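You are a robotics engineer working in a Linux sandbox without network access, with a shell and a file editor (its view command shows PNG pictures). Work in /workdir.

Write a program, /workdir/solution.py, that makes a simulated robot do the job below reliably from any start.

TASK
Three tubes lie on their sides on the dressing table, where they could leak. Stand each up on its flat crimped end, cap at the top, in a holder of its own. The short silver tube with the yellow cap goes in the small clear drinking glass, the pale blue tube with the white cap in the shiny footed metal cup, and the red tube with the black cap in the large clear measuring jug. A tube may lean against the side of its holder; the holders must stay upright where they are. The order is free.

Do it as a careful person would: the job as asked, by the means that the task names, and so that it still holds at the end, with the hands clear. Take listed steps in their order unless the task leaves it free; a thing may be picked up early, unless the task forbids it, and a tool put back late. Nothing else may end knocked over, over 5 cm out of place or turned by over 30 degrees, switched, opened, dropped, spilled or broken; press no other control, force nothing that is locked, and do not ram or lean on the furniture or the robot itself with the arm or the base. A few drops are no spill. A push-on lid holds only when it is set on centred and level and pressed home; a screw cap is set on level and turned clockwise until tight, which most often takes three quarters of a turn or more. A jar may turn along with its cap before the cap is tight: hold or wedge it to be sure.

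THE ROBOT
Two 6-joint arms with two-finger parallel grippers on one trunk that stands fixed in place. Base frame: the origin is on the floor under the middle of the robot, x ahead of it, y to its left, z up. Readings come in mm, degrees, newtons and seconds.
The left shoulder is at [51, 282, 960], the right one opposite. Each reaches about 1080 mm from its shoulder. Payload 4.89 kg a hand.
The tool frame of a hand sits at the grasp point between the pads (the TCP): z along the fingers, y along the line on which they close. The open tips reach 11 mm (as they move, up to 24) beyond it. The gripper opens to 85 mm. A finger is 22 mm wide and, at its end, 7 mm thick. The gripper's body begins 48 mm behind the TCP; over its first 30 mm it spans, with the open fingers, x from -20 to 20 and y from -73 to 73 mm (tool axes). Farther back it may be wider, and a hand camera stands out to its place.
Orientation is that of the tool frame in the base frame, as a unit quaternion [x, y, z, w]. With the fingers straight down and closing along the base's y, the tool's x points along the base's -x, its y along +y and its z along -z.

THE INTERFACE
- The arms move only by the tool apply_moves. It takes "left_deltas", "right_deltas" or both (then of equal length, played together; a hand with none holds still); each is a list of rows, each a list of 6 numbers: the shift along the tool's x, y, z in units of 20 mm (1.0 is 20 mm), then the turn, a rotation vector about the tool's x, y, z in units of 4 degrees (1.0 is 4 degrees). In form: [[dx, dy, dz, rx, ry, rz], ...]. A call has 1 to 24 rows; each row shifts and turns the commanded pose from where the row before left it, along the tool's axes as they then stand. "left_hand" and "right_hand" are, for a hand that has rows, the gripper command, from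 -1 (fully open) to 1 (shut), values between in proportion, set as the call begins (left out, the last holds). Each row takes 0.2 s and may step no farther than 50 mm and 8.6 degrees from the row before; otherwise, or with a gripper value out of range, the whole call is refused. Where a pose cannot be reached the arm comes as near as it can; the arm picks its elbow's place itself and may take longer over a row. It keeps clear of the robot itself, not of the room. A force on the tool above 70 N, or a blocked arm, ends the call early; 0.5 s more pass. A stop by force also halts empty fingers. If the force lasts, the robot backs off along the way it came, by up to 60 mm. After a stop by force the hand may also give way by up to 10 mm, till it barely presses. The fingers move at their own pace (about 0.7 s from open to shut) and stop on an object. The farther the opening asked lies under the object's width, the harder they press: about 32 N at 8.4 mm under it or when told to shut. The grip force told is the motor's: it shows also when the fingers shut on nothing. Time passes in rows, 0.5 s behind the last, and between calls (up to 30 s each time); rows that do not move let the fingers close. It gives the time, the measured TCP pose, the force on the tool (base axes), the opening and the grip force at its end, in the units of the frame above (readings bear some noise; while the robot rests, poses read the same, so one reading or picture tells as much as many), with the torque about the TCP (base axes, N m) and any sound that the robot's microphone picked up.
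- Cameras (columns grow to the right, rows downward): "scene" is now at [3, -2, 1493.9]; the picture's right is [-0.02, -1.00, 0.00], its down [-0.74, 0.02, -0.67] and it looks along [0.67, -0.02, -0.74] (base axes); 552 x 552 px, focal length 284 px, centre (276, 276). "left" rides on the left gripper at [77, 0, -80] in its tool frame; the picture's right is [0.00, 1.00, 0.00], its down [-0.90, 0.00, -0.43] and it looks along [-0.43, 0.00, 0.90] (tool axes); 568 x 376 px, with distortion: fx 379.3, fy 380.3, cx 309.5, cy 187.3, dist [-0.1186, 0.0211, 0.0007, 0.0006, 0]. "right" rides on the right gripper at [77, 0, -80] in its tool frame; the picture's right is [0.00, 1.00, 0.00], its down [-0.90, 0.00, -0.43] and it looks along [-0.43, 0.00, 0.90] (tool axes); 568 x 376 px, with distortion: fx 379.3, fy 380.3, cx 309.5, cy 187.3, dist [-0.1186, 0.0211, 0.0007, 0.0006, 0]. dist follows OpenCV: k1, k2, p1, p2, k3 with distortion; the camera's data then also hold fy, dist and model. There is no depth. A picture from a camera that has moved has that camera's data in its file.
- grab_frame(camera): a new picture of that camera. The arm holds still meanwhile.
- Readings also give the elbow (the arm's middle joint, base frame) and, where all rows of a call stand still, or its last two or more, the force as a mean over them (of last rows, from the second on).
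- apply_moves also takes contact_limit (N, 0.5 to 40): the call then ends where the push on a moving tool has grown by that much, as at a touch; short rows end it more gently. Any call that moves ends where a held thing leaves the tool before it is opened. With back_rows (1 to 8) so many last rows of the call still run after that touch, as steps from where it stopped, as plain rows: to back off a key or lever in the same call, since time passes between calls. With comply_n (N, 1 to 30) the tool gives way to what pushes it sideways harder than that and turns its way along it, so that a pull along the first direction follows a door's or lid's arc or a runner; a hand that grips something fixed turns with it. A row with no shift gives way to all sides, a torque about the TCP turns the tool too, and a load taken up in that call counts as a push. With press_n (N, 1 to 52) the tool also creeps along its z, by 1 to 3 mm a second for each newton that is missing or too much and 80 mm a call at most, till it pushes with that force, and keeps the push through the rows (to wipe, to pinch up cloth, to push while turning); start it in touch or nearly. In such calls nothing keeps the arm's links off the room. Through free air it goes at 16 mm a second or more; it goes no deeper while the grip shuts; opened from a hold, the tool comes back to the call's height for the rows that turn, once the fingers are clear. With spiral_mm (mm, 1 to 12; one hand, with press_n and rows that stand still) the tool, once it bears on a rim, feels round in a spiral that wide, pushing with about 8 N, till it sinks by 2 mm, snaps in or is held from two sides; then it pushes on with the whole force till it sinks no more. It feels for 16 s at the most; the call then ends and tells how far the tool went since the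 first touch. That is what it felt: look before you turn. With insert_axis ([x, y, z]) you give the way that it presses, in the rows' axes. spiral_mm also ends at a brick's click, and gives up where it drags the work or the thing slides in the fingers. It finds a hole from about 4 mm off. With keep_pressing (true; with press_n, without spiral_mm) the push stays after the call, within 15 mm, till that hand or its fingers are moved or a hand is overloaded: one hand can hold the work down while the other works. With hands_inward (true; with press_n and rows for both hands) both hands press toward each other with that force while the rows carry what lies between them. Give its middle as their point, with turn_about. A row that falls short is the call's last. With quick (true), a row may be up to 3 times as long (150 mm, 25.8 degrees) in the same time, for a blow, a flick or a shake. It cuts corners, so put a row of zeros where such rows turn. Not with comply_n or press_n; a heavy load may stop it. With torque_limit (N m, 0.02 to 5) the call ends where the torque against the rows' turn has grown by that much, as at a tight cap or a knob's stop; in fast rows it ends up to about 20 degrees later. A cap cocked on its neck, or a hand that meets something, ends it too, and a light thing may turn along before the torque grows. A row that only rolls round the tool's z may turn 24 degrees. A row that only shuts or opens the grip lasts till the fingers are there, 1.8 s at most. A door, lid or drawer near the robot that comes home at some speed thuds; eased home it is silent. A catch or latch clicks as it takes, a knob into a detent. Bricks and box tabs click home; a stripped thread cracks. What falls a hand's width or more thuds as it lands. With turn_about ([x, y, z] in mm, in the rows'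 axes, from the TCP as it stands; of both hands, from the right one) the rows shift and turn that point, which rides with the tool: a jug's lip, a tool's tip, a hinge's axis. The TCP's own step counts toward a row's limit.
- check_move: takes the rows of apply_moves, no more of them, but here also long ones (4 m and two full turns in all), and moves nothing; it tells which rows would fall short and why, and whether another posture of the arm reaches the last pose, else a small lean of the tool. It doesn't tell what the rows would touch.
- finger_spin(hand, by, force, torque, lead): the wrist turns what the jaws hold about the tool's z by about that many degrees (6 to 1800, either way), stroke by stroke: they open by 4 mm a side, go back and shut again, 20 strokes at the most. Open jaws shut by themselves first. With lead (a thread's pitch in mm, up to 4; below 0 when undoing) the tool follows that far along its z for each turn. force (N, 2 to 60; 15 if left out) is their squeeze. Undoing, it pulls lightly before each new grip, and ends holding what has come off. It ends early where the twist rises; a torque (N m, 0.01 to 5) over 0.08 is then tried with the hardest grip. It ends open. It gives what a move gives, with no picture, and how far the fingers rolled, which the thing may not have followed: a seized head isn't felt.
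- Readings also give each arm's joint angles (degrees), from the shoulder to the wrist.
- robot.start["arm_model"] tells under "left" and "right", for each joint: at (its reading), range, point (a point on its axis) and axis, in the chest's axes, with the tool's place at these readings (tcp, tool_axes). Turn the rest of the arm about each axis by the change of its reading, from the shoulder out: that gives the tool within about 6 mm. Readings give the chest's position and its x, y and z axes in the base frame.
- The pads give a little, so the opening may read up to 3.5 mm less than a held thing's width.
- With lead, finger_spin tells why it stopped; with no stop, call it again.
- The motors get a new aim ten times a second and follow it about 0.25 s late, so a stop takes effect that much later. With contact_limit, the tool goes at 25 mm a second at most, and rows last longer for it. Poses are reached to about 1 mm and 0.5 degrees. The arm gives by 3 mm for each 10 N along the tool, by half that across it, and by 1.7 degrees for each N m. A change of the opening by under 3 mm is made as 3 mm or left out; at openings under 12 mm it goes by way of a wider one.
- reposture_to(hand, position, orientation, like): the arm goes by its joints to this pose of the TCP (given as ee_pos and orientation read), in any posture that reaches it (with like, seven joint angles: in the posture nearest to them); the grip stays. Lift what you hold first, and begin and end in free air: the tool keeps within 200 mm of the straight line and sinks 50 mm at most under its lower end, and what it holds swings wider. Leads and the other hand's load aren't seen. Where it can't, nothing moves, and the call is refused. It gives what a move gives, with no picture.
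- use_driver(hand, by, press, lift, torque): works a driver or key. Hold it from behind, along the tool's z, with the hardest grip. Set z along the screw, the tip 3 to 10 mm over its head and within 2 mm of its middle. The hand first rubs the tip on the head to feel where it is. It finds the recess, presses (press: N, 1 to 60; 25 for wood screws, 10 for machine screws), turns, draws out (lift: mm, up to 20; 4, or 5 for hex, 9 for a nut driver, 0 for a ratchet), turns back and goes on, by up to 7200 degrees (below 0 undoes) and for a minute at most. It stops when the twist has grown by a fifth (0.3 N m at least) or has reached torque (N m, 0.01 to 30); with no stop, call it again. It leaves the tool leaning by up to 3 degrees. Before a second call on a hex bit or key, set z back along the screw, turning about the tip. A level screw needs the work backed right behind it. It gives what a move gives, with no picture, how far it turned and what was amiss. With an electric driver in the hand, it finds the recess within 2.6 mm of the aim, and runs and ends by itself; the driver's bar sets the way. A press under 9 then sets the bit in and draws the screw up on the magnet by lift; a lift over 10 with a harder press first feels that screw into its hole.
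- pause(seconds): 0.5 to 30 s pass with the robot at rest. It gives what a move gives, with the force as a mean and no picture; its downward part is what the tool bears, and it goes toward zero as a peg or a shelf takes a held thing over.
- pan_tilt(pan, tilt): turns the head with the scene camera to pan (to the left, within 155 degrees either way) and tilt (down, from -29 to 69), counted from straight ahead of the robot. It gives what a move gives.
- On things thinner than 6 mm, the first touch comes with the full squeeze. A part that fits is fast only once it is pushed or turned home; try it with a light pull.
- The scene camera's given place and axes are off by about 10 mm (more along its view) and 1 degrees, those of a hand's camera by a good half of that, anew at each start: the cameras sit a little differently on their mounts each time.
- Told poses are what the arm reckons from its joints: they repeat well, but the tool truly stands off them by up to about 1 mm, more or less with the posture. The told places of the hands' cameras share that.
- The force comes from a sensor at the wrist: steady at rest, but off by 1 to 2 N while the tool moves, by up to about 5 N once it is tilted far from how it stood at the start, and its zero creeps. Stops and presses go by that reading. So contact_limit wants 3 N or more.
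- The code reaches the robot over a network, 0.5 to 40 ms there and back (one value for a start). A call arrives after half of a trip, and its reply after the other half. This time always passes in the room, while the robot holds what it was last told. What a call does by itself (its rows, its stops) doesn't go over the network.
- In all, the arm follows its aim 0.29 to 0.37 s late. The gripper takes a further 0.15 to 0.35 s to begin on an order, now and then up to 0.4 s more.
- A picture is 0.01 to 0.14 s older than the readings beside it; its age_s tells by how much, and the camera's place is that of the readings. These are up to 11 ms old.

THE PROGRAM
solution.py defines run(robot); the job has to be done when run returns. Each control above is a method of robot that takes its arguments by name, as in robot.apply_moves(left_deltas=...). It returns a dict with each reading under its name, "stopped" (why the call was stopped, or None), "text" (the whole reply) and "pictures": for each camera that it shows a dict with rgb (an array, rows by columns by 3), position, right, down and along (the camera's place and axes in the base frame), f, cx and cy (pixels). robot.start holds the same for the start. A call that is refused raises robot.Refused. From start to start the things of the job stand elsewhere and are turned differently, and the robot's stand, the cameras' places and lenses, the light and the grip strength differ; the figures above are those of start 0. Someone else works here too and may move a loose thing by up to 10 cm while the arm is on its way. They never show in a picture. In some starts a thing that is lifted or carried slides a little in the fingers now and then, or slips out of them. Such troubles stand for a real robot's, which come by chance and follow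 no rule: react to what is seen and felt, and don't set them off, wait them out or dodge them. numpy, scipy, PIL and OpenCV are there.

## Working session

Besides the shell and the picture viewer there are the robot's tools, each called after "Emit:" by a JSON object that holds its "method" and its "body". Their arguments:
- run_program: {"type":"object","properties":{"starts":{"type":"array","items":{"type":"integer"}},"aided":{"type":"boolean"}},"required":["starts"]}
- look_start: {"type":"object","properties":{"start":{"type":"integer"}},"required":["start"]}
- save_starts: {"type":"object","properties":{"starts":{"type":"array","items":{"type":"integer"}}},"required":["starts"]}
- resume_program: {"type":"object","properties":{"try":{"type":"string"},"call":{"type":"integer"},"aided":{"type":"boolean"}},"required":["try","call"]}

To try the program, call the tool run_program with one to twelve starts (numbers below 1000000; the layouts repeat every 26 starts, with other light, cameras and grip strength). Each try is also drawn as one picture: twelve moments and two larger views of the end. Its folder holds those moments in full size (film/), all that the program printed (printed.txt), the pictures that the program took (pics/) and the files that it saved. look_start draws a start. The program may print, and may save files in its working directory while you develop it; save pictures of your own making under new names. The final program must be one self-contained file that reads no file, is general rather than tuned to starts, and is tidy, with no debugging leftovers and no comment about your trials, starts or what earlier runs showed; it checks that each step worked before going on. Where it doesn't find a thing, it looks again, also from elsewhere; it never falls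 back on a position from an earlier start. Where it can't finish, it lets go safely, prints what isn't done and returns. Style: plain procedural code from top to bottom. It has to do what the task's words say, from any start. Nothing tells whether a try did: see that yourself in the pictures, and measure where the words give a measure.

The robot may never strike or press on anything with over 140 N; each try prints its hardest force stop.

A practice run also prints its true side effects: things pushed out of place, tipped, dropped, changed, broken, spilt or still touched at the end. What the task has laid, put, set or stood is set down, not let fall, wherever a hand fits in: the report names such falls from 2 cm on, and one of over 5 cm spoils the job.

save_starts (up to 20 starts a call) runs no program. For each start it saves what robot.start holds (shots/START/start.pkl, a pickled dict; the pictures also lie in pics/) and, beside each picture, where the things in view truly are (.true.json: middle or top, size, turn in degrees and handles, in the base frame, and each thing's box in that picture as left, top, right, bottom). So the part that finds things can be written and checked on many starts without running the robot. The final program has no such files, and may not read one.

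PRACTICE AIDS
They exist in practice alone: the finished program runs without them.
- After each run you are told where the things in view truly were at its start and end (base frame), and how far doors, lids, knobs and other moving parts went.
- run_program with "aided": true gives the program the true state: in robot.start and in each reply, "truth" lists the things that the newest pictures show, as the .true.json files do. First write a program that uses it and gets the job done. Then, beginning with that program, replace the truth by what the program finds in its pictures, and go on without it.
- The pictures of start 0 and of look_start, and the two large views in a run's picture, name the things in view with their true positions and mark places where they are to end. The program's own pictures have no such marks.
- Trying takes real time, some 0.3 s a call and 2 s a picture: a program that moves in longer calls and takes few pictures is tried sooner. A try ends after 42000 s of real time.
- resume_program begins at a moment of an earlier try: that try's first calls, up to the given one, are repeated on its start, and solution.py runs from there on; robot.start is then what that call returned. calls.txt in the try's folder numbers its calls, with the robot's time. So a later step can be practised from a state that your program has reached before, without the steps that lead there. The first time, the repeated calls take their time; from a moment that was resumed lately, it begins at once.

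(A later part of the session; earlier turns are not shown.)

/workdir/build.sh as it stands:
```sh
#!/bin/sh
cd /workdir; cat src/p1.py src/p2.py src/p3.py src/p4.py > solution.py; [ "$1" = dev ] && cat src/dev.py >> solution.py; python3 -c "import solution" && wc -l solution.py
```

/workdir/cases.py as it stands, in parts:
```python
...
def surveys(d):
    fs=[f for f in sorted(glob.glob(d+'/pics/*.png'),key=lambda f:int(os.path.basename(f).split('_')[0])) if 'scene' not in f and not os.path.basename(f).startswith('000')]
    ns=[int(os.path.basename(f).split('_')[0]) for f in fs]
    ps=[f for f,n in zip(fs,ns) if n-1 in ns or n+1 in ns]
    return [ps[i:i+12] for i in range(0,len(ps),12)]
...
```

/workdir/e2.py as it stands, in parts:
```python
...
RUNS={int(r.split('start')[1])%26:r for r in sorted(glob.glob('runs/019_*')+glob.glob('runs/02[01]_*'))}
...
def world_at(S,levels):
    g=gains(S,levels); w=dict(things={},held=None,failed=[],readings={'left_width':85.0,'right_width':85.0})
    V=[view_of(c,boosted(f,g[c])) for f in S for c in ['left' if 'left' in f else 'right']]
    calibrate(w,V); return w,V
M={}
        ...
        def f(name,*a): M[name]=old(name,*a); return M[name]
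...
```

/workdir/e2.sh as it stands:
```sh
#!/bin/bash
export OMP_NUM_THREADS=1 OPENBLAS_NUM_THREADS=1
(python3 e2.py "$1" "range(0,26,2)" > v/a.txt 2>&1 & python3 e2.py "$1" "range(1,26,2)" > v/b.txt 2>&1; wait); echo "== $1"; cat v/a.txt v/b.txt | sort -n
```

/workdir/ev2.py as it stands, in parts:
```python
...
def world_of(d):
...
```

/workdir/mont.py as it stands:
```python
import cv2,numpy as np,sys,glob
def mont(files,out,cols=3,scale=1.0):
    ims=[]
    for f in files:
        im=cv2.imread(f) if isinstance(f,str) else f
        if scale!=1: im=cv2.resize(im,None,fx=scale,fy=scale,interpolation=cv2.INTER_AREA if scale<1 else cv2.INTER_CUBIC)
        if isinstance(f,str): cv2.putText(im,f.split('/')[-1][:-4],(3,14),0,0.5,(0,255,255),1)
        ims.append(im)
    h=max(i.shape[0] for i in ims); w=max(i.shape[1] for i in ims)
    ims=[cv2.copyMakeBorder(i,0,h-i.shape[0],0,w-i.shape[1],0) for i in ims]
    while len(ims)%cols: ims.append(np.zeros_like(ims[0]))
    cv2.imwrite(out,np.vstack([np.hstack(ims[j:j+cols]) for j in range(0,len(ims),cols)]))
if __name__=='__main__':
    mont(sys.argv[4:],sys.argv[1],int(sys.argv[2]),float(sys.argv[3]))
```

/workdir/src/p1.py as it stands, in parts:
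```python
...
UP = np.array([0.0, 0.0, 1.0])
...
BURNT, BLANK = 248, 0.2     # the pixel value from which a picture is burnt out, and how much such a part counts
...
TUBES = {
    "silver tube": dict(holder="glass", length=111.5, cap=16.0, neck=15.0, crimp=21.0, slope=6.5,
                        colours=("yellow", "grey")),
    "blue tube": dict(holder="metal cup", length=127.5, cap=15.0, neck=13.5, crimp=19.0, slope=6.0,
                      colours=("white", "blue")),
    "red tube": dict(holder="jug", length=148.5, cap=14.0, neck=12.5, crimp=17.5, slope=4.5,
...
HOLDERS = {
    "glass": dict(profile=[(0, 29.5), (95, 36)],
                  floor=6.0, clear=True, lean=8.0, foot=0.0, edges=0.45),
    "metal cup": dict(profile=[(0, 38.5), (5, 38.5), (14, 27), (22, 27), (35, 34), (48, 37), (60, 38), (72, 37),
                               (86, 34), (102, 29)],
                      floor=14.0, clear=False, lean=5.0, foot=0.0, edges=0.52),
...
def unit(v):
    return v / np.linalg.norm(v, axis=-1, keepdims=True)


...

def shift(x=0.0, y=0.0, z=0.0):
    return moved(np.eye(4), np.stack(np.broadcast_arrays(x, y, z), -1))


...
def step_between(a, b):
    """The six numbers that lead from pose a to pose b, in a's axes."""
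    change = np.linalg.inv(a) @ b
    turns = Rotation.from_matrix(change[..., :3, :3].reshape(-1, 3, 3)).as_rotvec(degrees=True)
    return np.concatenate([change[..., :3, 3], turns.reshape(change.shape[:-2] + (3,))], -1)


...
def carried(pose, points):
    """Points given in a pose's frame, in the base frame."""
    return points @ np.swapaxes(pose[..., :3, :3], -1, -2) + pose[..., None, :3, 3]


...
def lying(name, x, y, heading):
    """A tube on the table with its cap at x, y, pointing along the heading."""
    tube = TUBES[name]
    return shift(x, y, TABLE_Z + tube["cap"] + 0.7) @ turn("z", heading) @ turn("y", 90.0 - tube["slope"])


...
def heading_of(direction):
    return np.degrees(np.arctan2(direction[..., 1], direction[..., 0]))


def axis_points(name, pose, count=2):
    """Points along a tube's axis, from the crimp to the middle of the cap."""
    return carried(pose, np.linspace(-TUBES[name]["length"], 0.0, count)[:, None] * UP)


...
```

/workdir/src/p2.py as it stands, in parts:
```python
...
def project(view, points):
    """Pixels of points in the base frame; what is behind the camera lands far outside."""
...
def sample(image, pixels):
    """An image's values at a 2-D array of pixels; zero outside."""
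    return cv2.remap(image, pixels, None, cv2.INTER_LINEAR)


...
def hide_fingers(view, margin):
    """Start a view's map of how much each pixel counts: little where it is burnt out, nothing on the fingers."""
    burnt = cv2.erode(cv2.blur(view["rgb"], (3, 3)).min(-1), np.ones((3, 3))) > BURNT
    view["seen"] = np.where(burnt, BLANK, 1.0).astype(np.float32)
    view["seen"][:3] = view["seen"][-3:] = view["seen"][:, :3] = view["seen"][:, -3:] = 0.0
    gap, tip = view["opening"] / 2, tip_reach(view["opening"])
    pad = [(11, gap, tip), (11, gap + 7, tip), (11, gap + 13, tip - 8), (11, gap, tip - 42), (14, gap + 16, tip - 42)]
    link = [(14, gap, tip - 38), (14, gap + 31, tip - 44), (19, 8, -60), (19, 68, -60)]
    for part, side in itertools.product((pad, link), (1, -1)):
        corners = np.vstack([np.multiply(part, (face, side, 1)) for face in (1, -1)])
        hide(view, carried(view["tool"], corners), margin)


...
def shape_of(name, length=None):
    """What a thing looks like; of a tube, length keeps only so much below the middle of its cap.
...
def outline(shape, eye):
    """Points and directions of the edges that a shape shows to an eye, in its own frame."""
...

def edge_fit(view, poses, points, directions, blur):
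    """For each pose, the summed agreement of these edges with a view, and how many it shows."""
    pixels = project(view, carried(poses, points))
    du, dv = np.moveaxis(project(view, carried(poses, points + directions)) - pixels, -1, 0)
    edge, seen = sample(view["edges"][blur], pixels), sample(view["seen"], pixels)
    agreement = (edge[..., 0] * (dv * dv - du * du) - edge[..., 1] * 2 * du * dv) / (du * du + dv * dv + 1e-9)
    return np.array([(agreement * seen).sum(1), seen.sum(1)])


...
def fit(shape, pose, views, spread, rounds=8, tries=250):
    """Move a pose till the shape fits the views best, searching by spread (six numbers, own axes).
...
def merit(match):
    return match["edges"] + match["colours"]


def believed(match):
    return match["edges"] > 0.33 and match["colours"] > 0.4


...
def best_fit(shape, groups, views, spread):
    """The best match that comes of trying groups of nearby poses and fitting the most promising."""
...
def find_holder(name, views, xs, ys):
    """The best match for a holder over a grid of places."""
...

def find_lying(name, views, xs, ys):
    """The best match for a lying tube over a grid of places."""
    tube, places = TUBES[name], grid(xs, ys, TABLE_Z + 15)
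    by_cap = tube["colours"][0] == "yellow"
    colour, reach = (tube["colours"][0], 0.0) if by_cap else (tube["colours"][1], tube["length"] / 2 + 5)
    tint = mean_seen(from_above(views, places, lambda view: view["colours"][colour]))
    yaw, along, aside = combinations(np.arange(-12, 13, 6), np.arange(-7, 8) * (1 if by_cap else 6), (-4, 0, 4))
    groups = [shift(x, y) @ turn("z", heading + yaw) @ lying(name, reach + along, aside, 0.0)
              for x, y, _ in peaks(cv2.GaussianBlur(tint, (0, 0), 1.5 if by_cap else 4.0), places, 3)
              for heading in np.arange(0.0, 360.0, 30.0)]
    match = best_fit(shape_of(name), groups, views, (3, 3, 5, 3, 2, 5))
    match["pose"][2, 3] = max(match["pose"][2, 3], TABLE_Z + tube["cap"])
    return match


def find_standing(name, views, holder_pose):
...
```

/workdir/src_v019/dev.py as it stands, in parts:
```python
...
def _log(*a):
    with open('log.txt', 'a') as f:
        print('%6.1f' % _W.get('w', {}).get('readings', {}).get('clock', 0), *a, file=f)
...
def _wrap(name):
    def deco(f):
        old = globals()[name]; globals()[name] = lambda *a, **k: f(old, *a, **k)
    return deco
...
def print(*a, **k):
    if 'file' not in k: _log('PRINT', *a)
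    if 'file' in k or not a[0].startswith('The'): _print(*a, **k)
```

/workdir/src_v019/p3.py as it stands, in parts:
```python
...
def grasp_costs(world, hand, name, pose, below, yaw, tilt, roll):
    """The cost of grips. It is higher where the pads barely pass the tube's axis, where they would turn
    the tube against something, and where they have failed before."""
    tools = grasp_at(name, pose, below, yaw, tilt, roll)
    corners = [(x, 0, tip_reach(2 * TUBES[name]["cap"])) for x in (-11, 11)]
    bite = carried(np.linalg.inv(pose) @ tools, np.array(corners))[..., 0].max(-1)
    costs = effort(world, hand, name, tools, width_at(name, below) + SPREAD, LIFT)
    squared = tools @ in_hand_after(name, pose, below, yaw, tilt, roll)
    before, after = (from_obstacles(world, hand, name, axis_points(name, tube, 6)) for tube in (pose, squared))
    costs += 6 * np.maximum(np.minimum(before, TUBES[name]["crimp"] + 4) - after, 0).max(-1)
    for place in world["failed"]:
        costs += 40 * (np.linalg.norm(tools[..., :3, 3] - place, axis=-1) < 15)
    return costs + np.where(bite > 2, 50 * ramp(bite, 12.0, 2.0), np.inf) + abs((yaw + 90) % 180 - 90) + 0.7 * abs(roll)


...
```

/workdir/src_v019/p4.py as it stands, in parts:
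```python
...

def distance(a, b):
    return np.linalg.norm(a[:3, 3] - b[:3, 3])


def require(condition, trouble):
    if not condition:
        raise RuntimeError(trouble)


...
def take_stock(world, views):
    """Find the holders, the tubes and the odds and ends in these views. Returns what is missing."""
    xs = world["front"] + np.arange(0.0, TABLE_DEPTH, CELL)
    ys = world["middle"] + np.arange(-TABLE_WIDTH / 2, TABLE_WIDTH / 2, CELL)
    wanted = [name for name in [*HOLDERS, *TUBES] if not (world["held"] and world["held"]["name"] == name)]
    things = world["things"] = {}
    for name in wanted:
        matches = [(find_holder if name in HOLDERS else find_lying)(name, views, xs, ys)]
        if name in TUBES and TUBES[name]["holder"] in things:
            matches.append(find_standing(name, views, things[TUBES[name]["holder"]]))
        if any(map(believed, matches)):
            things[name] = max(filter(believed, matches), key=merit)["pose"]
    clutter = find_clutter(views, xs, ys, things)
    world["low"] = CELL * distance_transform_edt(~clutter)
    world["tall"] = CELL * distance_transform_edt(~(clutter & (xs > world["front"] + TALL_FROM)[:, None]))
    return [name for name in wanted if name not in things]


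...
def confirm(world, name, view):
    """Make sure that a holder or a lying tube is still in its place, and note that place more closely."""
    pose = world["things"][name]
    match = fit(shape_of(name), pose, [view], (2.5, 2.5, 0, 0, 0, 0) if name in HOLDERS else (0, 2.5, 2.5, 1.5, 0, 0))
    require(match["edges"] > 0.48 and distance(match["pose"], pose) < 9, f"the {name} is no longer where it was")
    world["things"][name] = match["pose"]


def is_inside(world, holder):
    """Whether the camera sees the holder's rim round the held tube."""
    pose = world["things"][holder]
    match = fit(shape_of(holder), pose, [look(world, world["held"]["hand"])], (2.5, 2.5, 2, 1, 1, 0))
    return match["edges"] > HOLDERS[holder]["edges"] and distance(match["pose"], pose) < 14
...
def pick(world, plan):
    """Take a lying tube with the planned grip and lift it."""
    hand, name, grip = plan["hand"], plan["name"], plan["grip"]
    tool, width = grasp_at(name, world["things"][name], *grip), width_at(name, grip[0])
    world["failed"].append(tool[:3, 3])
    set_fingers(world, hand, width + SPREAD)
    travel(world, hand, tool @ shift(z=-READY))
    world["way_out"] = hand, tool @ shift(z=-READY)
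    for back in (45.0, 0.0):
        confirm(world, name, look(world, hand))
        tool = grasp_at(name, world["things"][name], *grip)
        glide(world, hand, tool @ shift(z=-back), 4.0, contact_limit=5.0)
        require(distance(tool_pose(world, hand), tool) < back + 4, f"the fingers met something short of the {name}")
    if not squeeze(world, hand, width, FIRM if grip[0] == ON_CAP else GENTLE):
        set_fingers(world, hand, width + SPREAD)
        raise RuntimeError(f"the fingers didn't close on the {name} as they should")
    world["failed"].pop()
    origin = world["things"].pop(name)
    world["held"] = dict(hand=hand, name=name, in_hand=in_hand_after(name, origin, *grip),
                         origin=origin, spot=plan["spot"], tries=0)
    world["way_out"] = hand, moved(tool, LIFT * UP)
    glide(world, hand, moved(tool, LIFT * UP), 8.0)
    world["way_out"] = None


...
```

```bash
cd /workdir && cat > e4.py <<'EOF'
from e2 import *
from mont import mont
ims=[]; levels=eval(sys.argv[1]); n=sys.argv[3] if len(sys.argv)>3 else 'blue tube'
for i in eval(sys.argv[2]):
    ref=world_of(sorted(glob.glob('runs/01[234]_start%d'%i))[-1]); w,V=world_at(surveys(RUNS[i])[0],levels); take_stock(w,V)
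    sh=shape_of(n); t=fit(sh,ref['things'][n],V,(1.5,1.5,2,1,1,2)); f=M[n]
    print(i,'true %.2f/%.2f found %.2f/%.2f'%(t['edges'],t['colours'],f['edges'],f['colours']),_ if 0 else '',np.round(step_between(t['pose'],f['pose'])))
    k=0
    for v in V:
        c=project(v,axis_points(n,t['pose'],3)[1:2])[0] if n in TUBES else project(v,t['pose'][None,:3,3]+50*UP)[0]
        if 30<c[0]<538 and 30<c[1]<346 and v['seen'][int(c[1]),int(c[0])]>0 and k<6:
            k+=1; ims.append(cv2.resize(cv2.getRectSubPix(np.ascontiguousarray(v['rgb'][:,:,::-1]),(130,130),tuple(map(float,c))),None,fx=1.5,fy=1.5))
    ims+= [np.zeros_like(ims[0])]*(6-k)
mont(ims,'v/m.png',6)
EOF
python3 e4.py "(290,0)" "(4,9,12)"
```

```text
4 true 0.45/0.37 found 0.36/0.49  [ -12.   -4. -126.  176.    1.  -19.]
9 true 0.56/0.61 found 0.50/0.75  [ -12.    3. -136. -178.   14.   10.]
12 true 0.53/0.44 found 0.43/0.63  [  -9.   -4. -136.  179.    0.   -7.]
```

View /workdir/v/m.png

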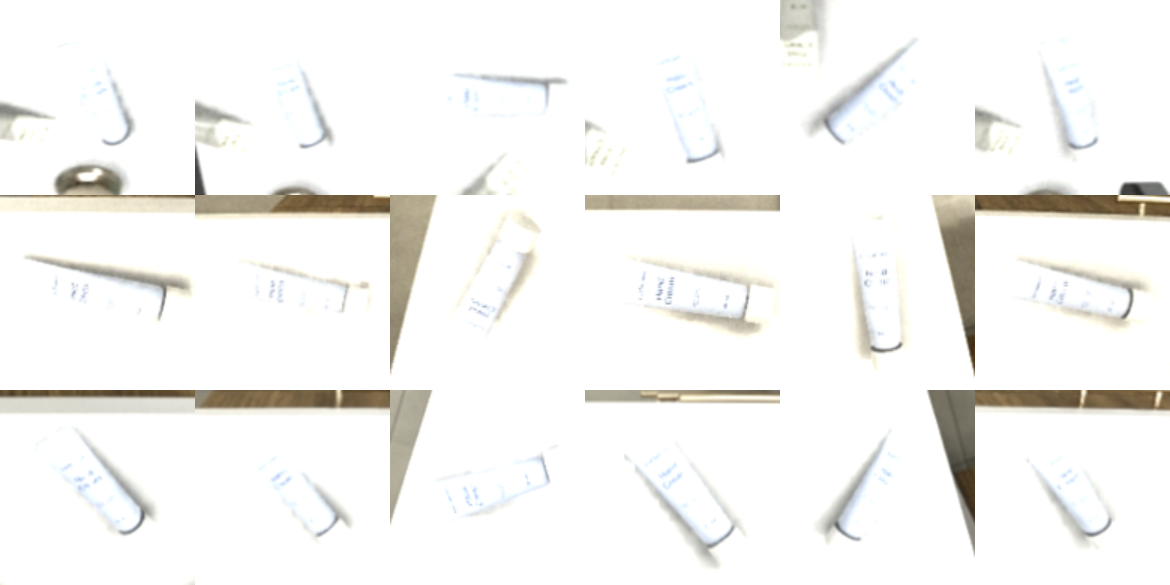

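```bash
cd /workdir && cat > e5.py <<'EOF'
# blue tube only: margin between the true pose and the reversed one under several weightings
from e2 import *
def hf(mode,er,blank):
    def f(view,margin):
        _hf(view,margin); b=cv2.blur(view['rgb'],(3,3)); b={'min':b.min(-1),'g':b[...,1],'max':b.max(-1)}[mode]
        if er>1: b=cv2.erode(b,np.ones((er,er)))
        view['seen']=(view['seen']>0)*np.where(b>BURNT,blank,1.0).astype(np.float32)
    return f
_hf=hide_fingers
VAR=[('min',3,.2),('max',3,.2),('max',1,.2),('g',1,.2),('max',3,.08),('max',1,.08),('min',3,.08)]
R={}
n='blue tube'; sh=shape_of(n)
for i in eval(sys.argv[2]):
    ref=world_of(sorted(glob.glob('runs/01[234]_start%d'%i))[-1]); w,V=world_at(surveys(RUNS[i])[0],eval(sys.argv[1]))
    p=ref['things'][n]; c=axis_points(n,p)[0]+unit(p[:3,2]*(1,1,0))*-2; q=lying(n,c[0],c[1],heading_of(p[:3,2])+180)
    for var in VAR:
        for v in V: hf(*var)(v,6)
        t=fit(sh,p,V,(2,2,3,2,1,3),6); f=fit(sh,q,V,(3,3,8,3,2,5),6)
        R.setdefault(var,[]).append((t['edges'],t['colours'],f['edges'],f['colours'],distance(t['pose'],p)))
for var,r in R.items():
    r=np.array(r); print(var,'min e %.2f c %.2f'%tuple(r[:,:2].min(0)),'maxd %.1f'%r[:,4].max(),'margins',[np.sort(r[:,0]-r[:,2]+k*(r[:,1]-r[:,3]))[:2].round(2).tolist() for k in (1,.5,.3)])
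EOF
export OMP_NUM_THREADS=1 OPENBLAS_NUM_THREADS=1; (python3 e5.py "(290,0)" "(0,1,3,4,9,12,14,15,17,18,20,25)" > v/a.txt 2>&1 & python3 e5.py "(260,0)" "(0,1,3,4,9,12,14,15,17,18,20,25)" > v/b.txt 2>&1; wait); cat v/a.txt; echo; cat v/b.txt
```

```text
('min', 3, 0.2) min e 0.46 c 0.31 maxd 5.1 margins [[-0.09, -0.07], [-0.0, -0.0], [0.02, 0.03]]
('max', 3, 0.2) min e 0.48 c 0.29 maxd 4.9 margins [[-0.1, -0.03], [-0.0, 0.01], [0.01, 0.03]]
('max', 1, 0.2) min e 0.49 c 0.26 maxd 6.3 margins [[-0.12, -0.05], [-0.01, 0.03], [0.03, 0.04]]
('g', 1, 0.2) min e 0.49 c 0.37 maxd 5.1 margins [[-0.09, -0.02], [-0.0, 0.02], [0.02, 0.03]]
('max', 3, 0.08) min e 0.54 c 0.38 maxd 4.9 margins [[-0.09, -0.03], [-0.02, -0.02], [-0.01, 0.01]]
('max', 1, 0.08) min e 0.54 c 0.33 maxd 5.7 margins [[-0.11, -0.02], [-0.01, 0.03], [0.02, 0.04]]
('min', 3, 0.08) min e 0.51 c 0.35 maxd 5.1 margins [[-0.09, -0.08], [-0.04, -0.04], [-0.03, -0.02]]

('min', 3, 0.2) min e 0.52 c 0.47 maxd 3.7 margins [[-0.03, -0.01], [0.02, 0.05], [0.04, 0.07]]
('max', 3, 0.2) min e 0.55 c 0.65 maxd 3.8 margins [[0.02, 0.03], [0.04, 0.05], [0.04, 0.05]]
('max', 1, 0.2) min e 0.56 c 0.59 maxd 4.4 margins [[0.0, 0.06], [0.04, 0.08], [0.05, 0.09]]
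('g', 1, 0.2) min e 0.55 c 0.59 maxd 3.5 margins [[0.03, 0.06], [0.05, 0.07], [0.06, 0.08]]
('max', 3, 0.08) min e 0.56 c 0.72 maxd 3.7 margins [[0.03, 0.04], [0.02, 0.05], [0.01, 0.05]]
('max', 1, 0.08) min e 0.58 c 0.67 maxd 4.7 margins [[0.0, 0.04], [0.01, 0.04], [0.02, 0.04]]
('min', 3, 0.08) min e 0.52 c 0.47 maxd 3.4 margins [[-0.04, -0.02], [0.0, 0.03], [0.02, 0.05]]
```

```bash
cd /workdir && python3 - <<'EOF'
import re,glob
J=[];T=[]
for f in glob.glob('runs/01[3478]_start*/log.txt'):
    for l in open(f):
        if ' stock ' in l:
            m=re.findall(r'(\w+):(\w) (-?[0-9.]+)/([0-9.]+)',l); d={(a,b):(float(e),float(c)) for a,b,e,c in m}
            for n in ('sil','blu','red'):
                if (n,'l') in d and (n,'s') in d:
                    a,b=sorted([d[n,'l']+('l',),d[n,'s']+('s',)],key=lambda x:x[0]+x[1])
                    J.append((n,)+a+b)
print('junk with e>.33, by colour',sorted([j for j in J if j[1]>.33],key=lambda j:-j[2])[:8])
print('margin at .5',sorted((round(j[4]-j[1]+.5*(j[5]-j[2]),2),j) for j in J)[:4])
EOF
python3 - <<'EOF'
import os; os.chdir('/workdir')
def sub(f,a,b):
    s=open(f).read(); assert s.count(a)==1,(f,a,s.count(a)); open(f,'w').write(s.replace(a,b))
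P1,P2,P3,P4=('src/p%d.py'%k for k in (1,2,3,4))
sub(P2,'''    burnt = cv2.erode(cv2.blur(view["rgb"], (3, 3)).min(-1), np.ones((3, 3))) > BURNT
    view["seen"] = np.where(burnt, BLANK, 1.0).astype(np.float32)
''','''    view["seen"] = np.where(cv2.blur(view["rgb"][..., 1], (3, 3)) > BURNT, BLANK, 1.0).astype(np.float32)
''')
sub(P2,'''    return match["edges"] + match["colours"]
''','''    return match["edges"] + 0.5 * match["colours"]
''')
sub(P2,'match["colours"] > 0.4','match["colours"] > 0.33')
sub(P2,'''def find_lying(name, views, xs, ys):
    """The best match for a lying tube over a grid of places."""''','''def find_lying(name, views, xs, ys, doubted):
    """The best match for a lying tube over a grid of places.

    Where it is a close call which end is the cap, poses at which grips have failed count against it.
    """''')
sub(P2,'''    match = best_fit(shape_of(name), groups, views, (3, 3, 5, 3, 2, 5))
''','''    match = best_fit(shape_of(name), groups, views, (3, 3, 5, 3, 2, 5))
    turned = lying(name, *axis_points(name, match["pose"])[0, :2], heading_of(-match["pose"][:3, 2]))
    match = max(match, fit(shape_of(name), turned, views, (3, 3, 8, 3, 2, 5)),
                key=lambda each: merit(each) - 0.08 * min(sum(distance(each["pose"], pose) < 20 for pose in doubted), 2))
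''')
sub(P4,'''def distance(a, b):
    return np.linalg.norm(a[:3, 3] - b[:3, 3])


''','')
sub(P1,'''def shift(x=0.0''','''def distance(a, b):
    return np.linalg.norm(a[:3, 3] - b[:3, 3])


def shift(x=0.0''')
sub(P4,'''        matches = [(find_holder if name in HOLDERS else find_lying)(name, views, xs, ys)]
''','''        matches = [find_holder(name, views, xs, ys) if name in HOLDERS else find_lying(name, views, xs, ys, doubted)]
''')
sub(P4,'''    things = world["things"] = {}
''','''    things = world["things"] = {}
    doubted = [pose for pose, _ in world["failed"]]
''')
sub(P4,'''world["failed"].append(tool[:3, 3])''','''world["failed"].append((world["things"][name], tool))''')
sub(P3,'''    for place in world["failed"]:
        costs += 40 * (np.linalg.norm(tools[..., :3, 3] - place, axis=-1) < 15)''','''    for _, tool in world["failed"]:
        costs += 40 * (np.linalg.norm((tools - tool)[..., :3, 3], axis=-1) < 15)''')
sub(P4,'''    """Make sure that a holder or a lying tube is still in its place, and note that place more closely."""
    pose = world["things"][name]
    match = fit(shape_of(name), pose, [view], (2.5, 2.5, 0, 0, 0, 0) if name in HOLDERS else (0, 2.5, 2.5, 1.5, 0, 0))
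    require(match["edges"] > 0.48 and distance(match["pose"], pose) < 9, f"the {name} is no longer where it was")
    world["things"][name] = match["pose"]
''','''    """Make sure that a holder or a lying tube is still in its place, and note that place more closely.

    A view that is burnt out there tells nothing, and leaves it to the checks that follow.
    """
    shape, pose = shape_of(name), world["things"][name]
    match = fit(shape, pose, [view], (2.5, 2.5, 0, 0, 0, 0) if name in HOLDERS else (0, 2.5, 2.5, 1.5, 0, 0))
    if match["edges"] > 0.48 and distance(match["pose"], pose) < 9:
        world["things"][name] = match["pose"]
    else:
        require(is_burnt_out(view, shape, pose), f"the {name} is no longer where it was")
''')
sub(P2,'''def edge_fit(view''','''def is_burnt_out(view, shape, pose):
    """Whether most of what a view shows of a shape's outline is too bright to be made out."""
    points, _ = outline(shape, (np.linalg.inv(pose) @ view["pose"])[:3, 3])
    seen = sample(view["seen"], project(view, carried(pose, points))[None])
    return ((seen > 0) & (seen < 0.9)).sum() > 0.6 * (seen > 0).sum()


def edge_fit(view''')
EOF
cd /workdir; ./e2.sh "(290,0)"; ./e2.sh "(255,290)"; ./e2.sh "(0,0)"
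```

```text
junk with e>.33, by colour [('sil', 0.43, 0.63, 'l', 0.74, 0.93, 's'), ('red', 0.44, 0.54, 'l', 0.98, 0.64, 's'), ('red', 0.43, 0.5, 'l', 0.98, 0.63, 's'), ('red', 0.43, 0.49, 'l', 0.96, 0.63, 's'), ('sil', 0.36, 0.48, 'l', 0.61, 0.96, 's'), ('sil', 0.37, 0.48, 'l', 0.62, 0.96, 's'), ('red', 0.34, 0.48, 'l', 0.98, 0.6, 's'), ('sil', 0.35, 0.46, 'l', 0.64, 0.97, 's')]
margin at .5 [(0.32, ('blu', 0.78, 0.0, 'l', 0.67, 0.85, 's')), (0.32, ('blu', 0.78, 0.0, 'l', 0.69, 0.82, 's')), (0.33, ('blu', 0.78, 0.0, 'l', 0.68, 0.86, 's')), (0.36, ('blu', 0.78, 0.0, 'l', 0.72, 0.85, 's'))]
== (290,0)
== (255,290)
== (0,0)
```

```bash
cd /workdir && cat > src/bright.py <<'EOF'


# ---- practice only: overexpose the hand cameras
_G = {}
@_wrap('new_view')
def _(old, picture, hand, tool, opening):
    if hand not in _G:
        level = np.percentile(picture['rgb'][190:260, 130:440].mean(-1), 60)
        _G[hand] = 1.0 if level > 240 else (295 if hand == 'left' else 270) / level
        _log('GAIN', hand, round(level), round(_G[hand], 2))
    return old(dict(picture, rgb=np.clip(picture['rgb'] * _G[hand], 0, 255).astype(np.uint8)), hand, tool, opening)
EOF
python3 - <<'EOF'
from cases import *
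for r in ('runs/020_start975895','runs/021_start109584','runs/019_start985955','runs/021_start964248'):
    S=surveys(r)[0]; print([ (round(np.percentile(cv2.imread(S[i])[190:260,130:440].mean(-1),60)), round(np.median(cv2.imread(S[i+6])[90:250,100:470].mean(-1)))) for i in (0,1)])
EOF
./build.sh dev && cat src/bright.py >> solution.py && python3 -c "import solution"
```

```text
[(255, 255), (231, 211)]
[(252, 247), (226, 185)]
[(177, 159), (162, 178)]
[(221, 221), (222, 212)]
1306 solution.py
```

Emit:
{"method": "run_program", "body": {"starts": [975895,212,217,220,222,226]}}

```text
start 975895: the program ran to its end; ended at 770 s after 361 calls; force stops 0; side effects: none; picture: runs/023_start975895/film.png
truly, at the start (base frame, mm): foot cream tube middle [768.0, -8.0, 830.0], turned 75.0 degrees; rinse cup top [666.0, -89.0, 826.0], turned -70.0 degrees; hand cream tube middle [754.0, 92.0, 829.0], turned -97.0 degrees; tumbler top [751.0, 439.0, 834.0], turned -54.0 degrees; hair gloss tube middle [634.0, -371.0, 829.0], turned 168.0 degrees; jug top [700.0, -550.0, 824.0], turned 130.0 degrees; foot cream cap middle [716.0, 7.0, 837.0], turned 75.0 degrees; rinsing glass middle [666.0, -89.0, 868.0], turned -70.0 degrees; hair gloss cap middle [618.0, -443.0, 834.0], turned 168.0 degrees; hand cream cap middle [817.0, 84.0, 836.0], turned -97.0 degrees; measuring jug middle [691.0, -539.0, 892.0], turned 130.0 degrees; toothbrush tumbler middle [751.0, 439.0, 871.0], turned -54.0 degrees
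truly, at the end (base frame, mm): foot cream tube middle [662.0, -78.0, 882.0], turned 21.0 degrees; rinse cup top [666.0, -89.0, 826.0], turned -70.0 degrees; hand cream tube middle [754.0, 450.0, 898.0], turned -5.0 degrees; tumbler top [751.0, 439.0, 834.0], turned -54.0 degrees; hair gloss tube middle [718.0, -572.0, 897.0], turned -147.0 degrees; jug top [700.0, -550.0, 824.0], turned 130.0 degrees; light switch middle [361.0, -812.0, 1174.0], turned to 6.0 degrees (shut -6.0, open 6.0); hand cream cap middle [755.0, 462.0, 960.0], turned -5.0 degrees; hair gloss cap middle [732.0, -590.0, 967.0], turned -147.0 degrees; measuring jug middle [691.0, -539.0, 892.0], turned 130.0 degrees
truly, parts that move: towel warmer door turns from 0 (shut) to 80 (open) degrees: -0 at the start, -0 to -0 on the way, -0 at the end; towel warmer switch turns from -10 (shut) to 10 (open) degrees: -10 at the start, -10 to -10 on the way, -10 at the end; cleaner start button slides from 0 (shut) to 3 (open) mm: -0 at the start, -0 to -0 on the way, -0 at the end; ultrasonic cleaner lid turns from 0 (shut) to 100 (open) degrees: -0 at the start, -0 to -0 on the way, -0 at the end; top left table drawer slides from 0 (shut) to 380 (open) mm: 0 at the start, 0 to 0 on the way, 0 at the end; top right table drawer slides from 0 (shut) to 380 (open) mm: 0 at the start, 0 to 0 on the way, 0 at the end; middle right table drawer slides from 0 (shut) to 380 (open) mm: 0 at the start, 0 to 0 on the way, 0 at the end; hair dryer switch slides from 0 (shut) to 12 (open) mm: -0 at the start, -0 to -0 on the way, -0 at the end
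Looking again: none of the tubes that are left can be found and reached.
Looking again: none of the tubes that are left can be found and reached.
Looking again: none of the tubes that are left can be found and reached.
Not done: the red tube isn't seen standing in the jug.

start 212: the program ran to its end; ended at 474 s after 229 calls; force stops 0; side effects: none; picture: runs/023_start212/film.png
truly, at the start (base frame, mm): foot cream tube middle [864.0, 235.0, 830.0], turned -25.0 degrees; rinse cup top [793.0, 21.0, 826.0], turned -19.0 degrees; hand cream tube middle [820.0, 320.0, 829.0], turned 108.0 degrees; tumbler top [983.0, 306.0, 834.0], turned 30.0 degrees; hair gloss tube middle [864.0, -90.0, 829.0], turned 33.0 degrees; jug top [795.0, -440.0, 824.0], turned 97.0 degrees; hand cream cap middle [880.0, 340.0, 836.0], turned 108.0 degrees; rinsing glass middle [793.0, 21.0, 868.0], turned -19.0 degrees; foot cream cap middle [839.0, 186.0, 837.0], turned -25.0 degrees; hair gloss cap middle [824.0, -28.0, 834.0], turned 33.0 degrees; toothbrush tumbler middle [983.0, 306.0, 871.0], turned 30.0 degrees
truly, at the end (base frame, mm): foot cream tube middle [790.0, 9.0, 882.0], turned -2.0 degrees; rinse cup top [793.0, 21.0, 826.0], turned -19.0 degrees; hand cream tube middle [993.0, 314.0, 899.0], turned 119.0 degrees; tumbler top [983.0, 306.0, 834.0], turned 30.0 degrees; hair gloss tube middle [804.0, -463.0, 897.0], turned -150.0 degrees; light switch middle [461.0, -712.0, 1174.0], turned to 6.0 degrees (shut -6.0, open 6.0)
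truly, parts that move: cleaner start button slides from 0 (shut) to 3 (open) mm: -0 at the start, -0 to -0 on the way, -0 at the end; towel warmer switch turns from -10 (shut) to 10 (open) degrees: -10 at the start, -10 to -10 on the way, -10 at the end; top left table drawer slides from 0 (shut) to 380 (open) mm: 0 at the start, 0 to 0 on the way, 0 at the end; towel warmer door turns from 0 (shut) to 80 (open) degrees: -0 at the start, -0 to -0 on the way, -0 at the end; top right table drawer slides from 0 (shut) to 380 (open) mm: 0 at the start, 0 to 0 on the way, 0 at the end; light switch turns from -6 (shut) to 6 (open) degrees: 6 at the start, 6 to 6 on the way, 6 at the end

start 217: the program ran to its end; ended at 399 s after 196 calls; force stops 0; side effects: none; picture: runs/023_start217/film.png
truly, at the start (base frame, mm): foot cream tube middle [841.0, 105.0, 830.0], turned -161.0 degrees; rinse cup top [706.0, 85.0, 826.0], turned -166.0 degrees; hand cream tube middle [717.0, 314.0, 829.0], turned -8.0 degrees; tumbler top [715.0, 506.0, 834.0], turned 47.0 degrees; hair gloss tube middle [771.0, -100.0, 829.0], turned -85.0 degrees; jug top [752.0, -361.0, 824.0], turned -44.0 degrees; toothbrush tumbler middle [715.0, 506.0, 871.0], turned 47.0 degrees; hand cream cap middle [727.0, 376.0, 836.0], turned -8.0 degrees; measuring jug middle [763.0, -371.0, 892.0], turned -44.0 degrees; rinsing glass middle [706.0, 85.0, 868.0], turned -166.0 degrees; hair gloss cap middle [844.0, -93.0, 834.0], turned -85.0 degrees; foot cream cap middle [859.0, 53.0, 837.0], turned -161.0 degrees
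truly, at the end (base frame, mm): foot cream tube middle [716.0, 79.0, 882.0], turned -129.0 degrees; rinse cup top [706.0, 85.0, 826.0], turned -166.0 degrees; hand cream tube middle [722.0, 516.0, 899.0], turned -39.0 degrees; tumbler top [715.0, 506.0, 834.0], turned 47.0 degrees; hair gloss tube middle [777.0, -361.0, 898.0], turned -89.0 degrees; jug top [752.0, -361.0, 824.0], turned -44.0 degrees; hand cream cap middle [728.0, 524.0, 961.0], turned -39.0 degrees; hair gloss cap middle [795.0, -360.0, 969.0], turned -89.0 degrees
truly, parts that move: towel warmer door turns from 0 (shut) to 80 (open) degrees: -0 at the start, -0 to -0 on the way, -0 at the end; top left table drawer slides from 0 (shut) to 380 (open) mm: 0 at the start, 0 to 0 on the way, 0 at the end; towel warmer switch turns from -10 (shut) to 10 (open) degrees: -10 at the start, -10 to -10 on the way, -10 at the end; middle left table drawer slides from 0 (shut) to 380 (open) mm: -0 at the start, -0 to -0 on the way, -0 at the end; cleaner start button slides from 0 (shut) to 3 (open) mm: -0 at the start, -0 to -0 on the way, -0 at the end; ultrasonic cleaner lid turns from 0 (shut) to 100 (open) degrees: -0 at the start, -0 to -0 on the way, -0 at the end; top right table drawer slides from 0 (shut) to 380 (open) mm: 0 at the start, 0 to 0 on the way, 0 at the end

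start 220: the program ran to its end; ended at 497 s after 235 calls; force stops 0; side effects: none; picture: runs/023_start220/film.png
truly, at the start (base frame, mm): foot cream tube middle [938.0, 251.0, 830.0], turned -45.0 degrees; rinse cup top [954.0, -102.0, 826.0], turned -21.0 degrees; hand cream tube middle [771.0, 372.0, 829.0], turned -51.0 degrees; tumbler top [947.0, 529.0, 834.0], turned 39.0 degrees; hair gloss tube middle [793.0, -130.0, 829.0], turned 113.0 degrees; jug top [826.0, -417.0, 824.0], turned 75.0 degrees; measuring jug middle [830.0, -403.0, 892.0], turned 75.0 degrees; hair gloss cap middle [861.0, -101.0, 834.0], turned 113.0 degrees; hand cream cap middle [819.0, 412.0, 836.0], turned -51.0 degrees; rinsing glass middle [954.0, -102.0, 868.0], turned -21.0 degrees
truly, at the end (base frame, mm): foot cream tube middle [966.0, -101.0, 882.0], turned -83.0 degrees; rinse cup top [954.0, -102.0, 826.0], turned -21.0 degrees; hand cream tube middle [956.0, 539.0, 899.0], turned -49.0 degrees; tumbler top [947.0, 529.0, 834.0], turned 39.0 degrees; hair gloss tube middle [842.0, -399.0, 898.0], turned 130.0 degrees; jug top [826.0, -417.0, 824.0], turned 76.0 degrees; night light middle [632.0, 779.0, 1218.0], turned -90.0 degrees
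truly, parts that move: top left table drawer slides from 0 (shut) to 380 (open) mm: 0 at the start, 0 to 0 on the way, 0 at the end; towel warmer door turns from 0 (shut) to 80 (open) degrees: -0 at the start, -0 to -0 on the way, -0 at the end; towel warmer switch turns from -10 (shut) to 10 (open) degrees: -10 at the start, -10 to -10 on the way, -10 at the end; middle left table drawer slides from 0 (shut) to 380 (open) mm: -0 at the start, -0 to -0 on the way, -0 at the end; cleaner start button slides from 0 (shut) to 3 (open) mm: -0 at the start, -0 to -0 on the way, -0 at the end; top right table drawer slides from 0 (shut) to 380 (open) mm: 0 at the start, 0 to 0 on the way, 0 at the end; ultrasonic cleaner lid turns from 0 (shut) to 100 (open) degrees: -0 at the start, -0 to -0 on the way, -0 at the end

start 222: the program ran to its end; ended at 573 s after 274 calls; force stops 0; side effects: none; picture: runs/023_start222/film.png
truly, at the start (base frame, mm): foot cream tube middle [892.0, 93.0, 830.0], turned 90.0 degrees; rinse cup top [781.0, 99.0, 826.0], turned -28.0 degrees; hand cream tube middle [829.0, 175.0, 829.0], turned 105.0 degrees; tumbler top [748.0, 445.0, 834.0], turned 51.0 degrees; hair gloss tube middle [743.0, -16.0, 829.0], turned 30.0 degrees; jug top [795.0, -381.0, 824.0], turned -11.0 degrees; hair gloss cap middle [707.0, 48.0, 834.0], turned 30.0 degrees; toothbrush tumbler middle [748.0, 445.0, 871.0], turned 51.0 degrees; measuring jug middle [809.0, -384.0, 892.0], turned -11.0 degrees; rinsing glass middle [781.0, 99.0, 868.0], turned -28.0 degrees; hand cream cap middle [769.0, 158.0, 836.0], turned 105.0 degrees; night light middle [632.0, 729.0, 1218.0], turned -90.0 degrees
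truly, at the end (base frame, mm): foot cream tube middle [787.0, 108.0, 882.0], turned -33.0 degrees; rinse cup top [781.0, 99.0, 826.0], turned -28.0 degrees; hand cream tube middle [760.0, 445.0, 898.0], turned -87.0 degrees; tumbler top [748.0, 445.0, 834.0], turned 51.0 degrees; hair gloss tube middle [795.0, -355.0, 898.0], turned -2.0 degrees; jug top [795.0, -381.0, 824.0], turned -11.0 degrees; hand cream cap middle [772.0, 444.0, 960.0], turned -87.0 degrees; hair gloss cap middle [795.0, -338.0, 970.0], turned -2.0 degrees
truly, parts that move: top left table drawer slides from 0 (shut) to 380 (open) mm: 0 at the start, 0 to 0 on the way, 0 at the end; top right table drawer slides from 0 (shut) to 380 (open) mm: 0 at the start, 0 to 0 on the way, 0 at the end; towel warmer switch turns from -10 (shut) to 10 (open) degrees: -10 at the start, -10 to -10 on the way, -10 at the end; towel warmer door turns from 0 (shut) to 80 (open) degrees: -0 at the start, -0 to -0 on the way, -0 at the end; cleaner start button slides from 0 (shut) to 3 (open) mm: -0 at the start, -0 to -0 on the way, -0 at the end; ultrasonic cleaner lid turns from 0 (shut) to 100 (open) degrees: -0 at the start, -0 to -0 on the way, -0 at the end
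Looking again: the red tube slipped out of the fingers.

start 226: the program ran to its end; ended at 487 s after 232 calls; force stops 0; side effects: none; picture: runs/023_start226/film.png
truly, at the start (base frame, mm): foot cream tube middle [967.0, 173.0, 830.0], turned 107.0 degrees; rinse cup top [737.0, 15.0, 826.0], turned 25.0 degrees; hand cream tube middle [730.0, 264.0, 829.0], turned 161.0 degrees; tumbler top [794.0, 405.0, 834.0], turned -84.0 degrees; hair gloss tube middle [817.0, -178.0, 829.0], turned -121.0 degrees; jug top [767.0, -334.0, 824.0], turned -131.0 degrees; toothbrush tumbler middle [794.0, 405.0, 871.0], turned -84.0 degrees; rinsing glass middle [737.0, 15.0, 868.0], turned 25.0 degrees; hand cream cap middle [709.0, 205.0, 836.0], turned 161.0 degrees; measuring jug middle [757.0, -345.0, 892.0], turned -131.0 degrees; hair gloss cap middle [880.0, -216.0, 834.0], turned -121.0 degrees; top left table drawer middle [860.0, 460.0, 692.0], slid to 0.0 (shut 0.0, open 380.0); vitamin capsule middle [1020.0, 465.0, 828.0], turned -14.0 degrees; capsule dish middle [1020.0, 480.0, 829.0], turned 0.0 degrees; vitamin capsule middle [1020.0, 495.0, 828.0], turned 14.0 degrees; vitamin capsule middle [1023.0, 478.0, 828.0], turned 0.0 degrees
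truly, at the end (base frame, mm): foot cream tube middle [747.0, 20.0, 882.0], turned 117.0 degrees; rinse cup top [737.0, 15.0, 826.0], turned 25.0 degrees; hand cream tube middle [804.0, 400.0, 898.0], turned -111.0 degrees; tumbler top [794.0, 405.0, 834.0], turned -84.0 degrees; hair gloss tube middle [776.0, -305.0, 898.0], turned -23.0 degrees; jug top [767.0, -334.0, 824.0], turned -131.0 degrees; night light middle [582.0, 779.0, 1218.0], turned -90.0 degrees; hair gloss cap middle [784.0, -291.0, 971.0], turned -23.0 degrees
truly, parts that move: top left table drawer slides from 0 (shut) to 380 (open) mm: 0 at the start, 0 to 0 on the way, 0 at the end; towel warmer door turns from 0 (shut) to 80 (open) degrees: -0 at the start, -0 to -0 on the way, -0 at the end; towel warmer switch turns from -10 (shut) to 10 (open) degrees: -10 at the start, -10 to -10 on the way, -10 at the end; hair dryer switch slides from 0 (shut) to 12 (open) mm: -0 at the start, -0 to -0 on the way, -0 at the end; top right table drawer slides from 0 (shut) to 380 (open) mm: 0 at the start, 0 to 0 on the way, 0 at the end; cleaner start button slides from 0 (shut) to 3 (open) mm: -0 at the start, -0 to -0 on the way, -0 at the end; ultrasonic cleaner lid turns from 0 (shut) to 100 (open) degrees: -0 at the start, -0 to -0 on the way, -0 at the end
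```

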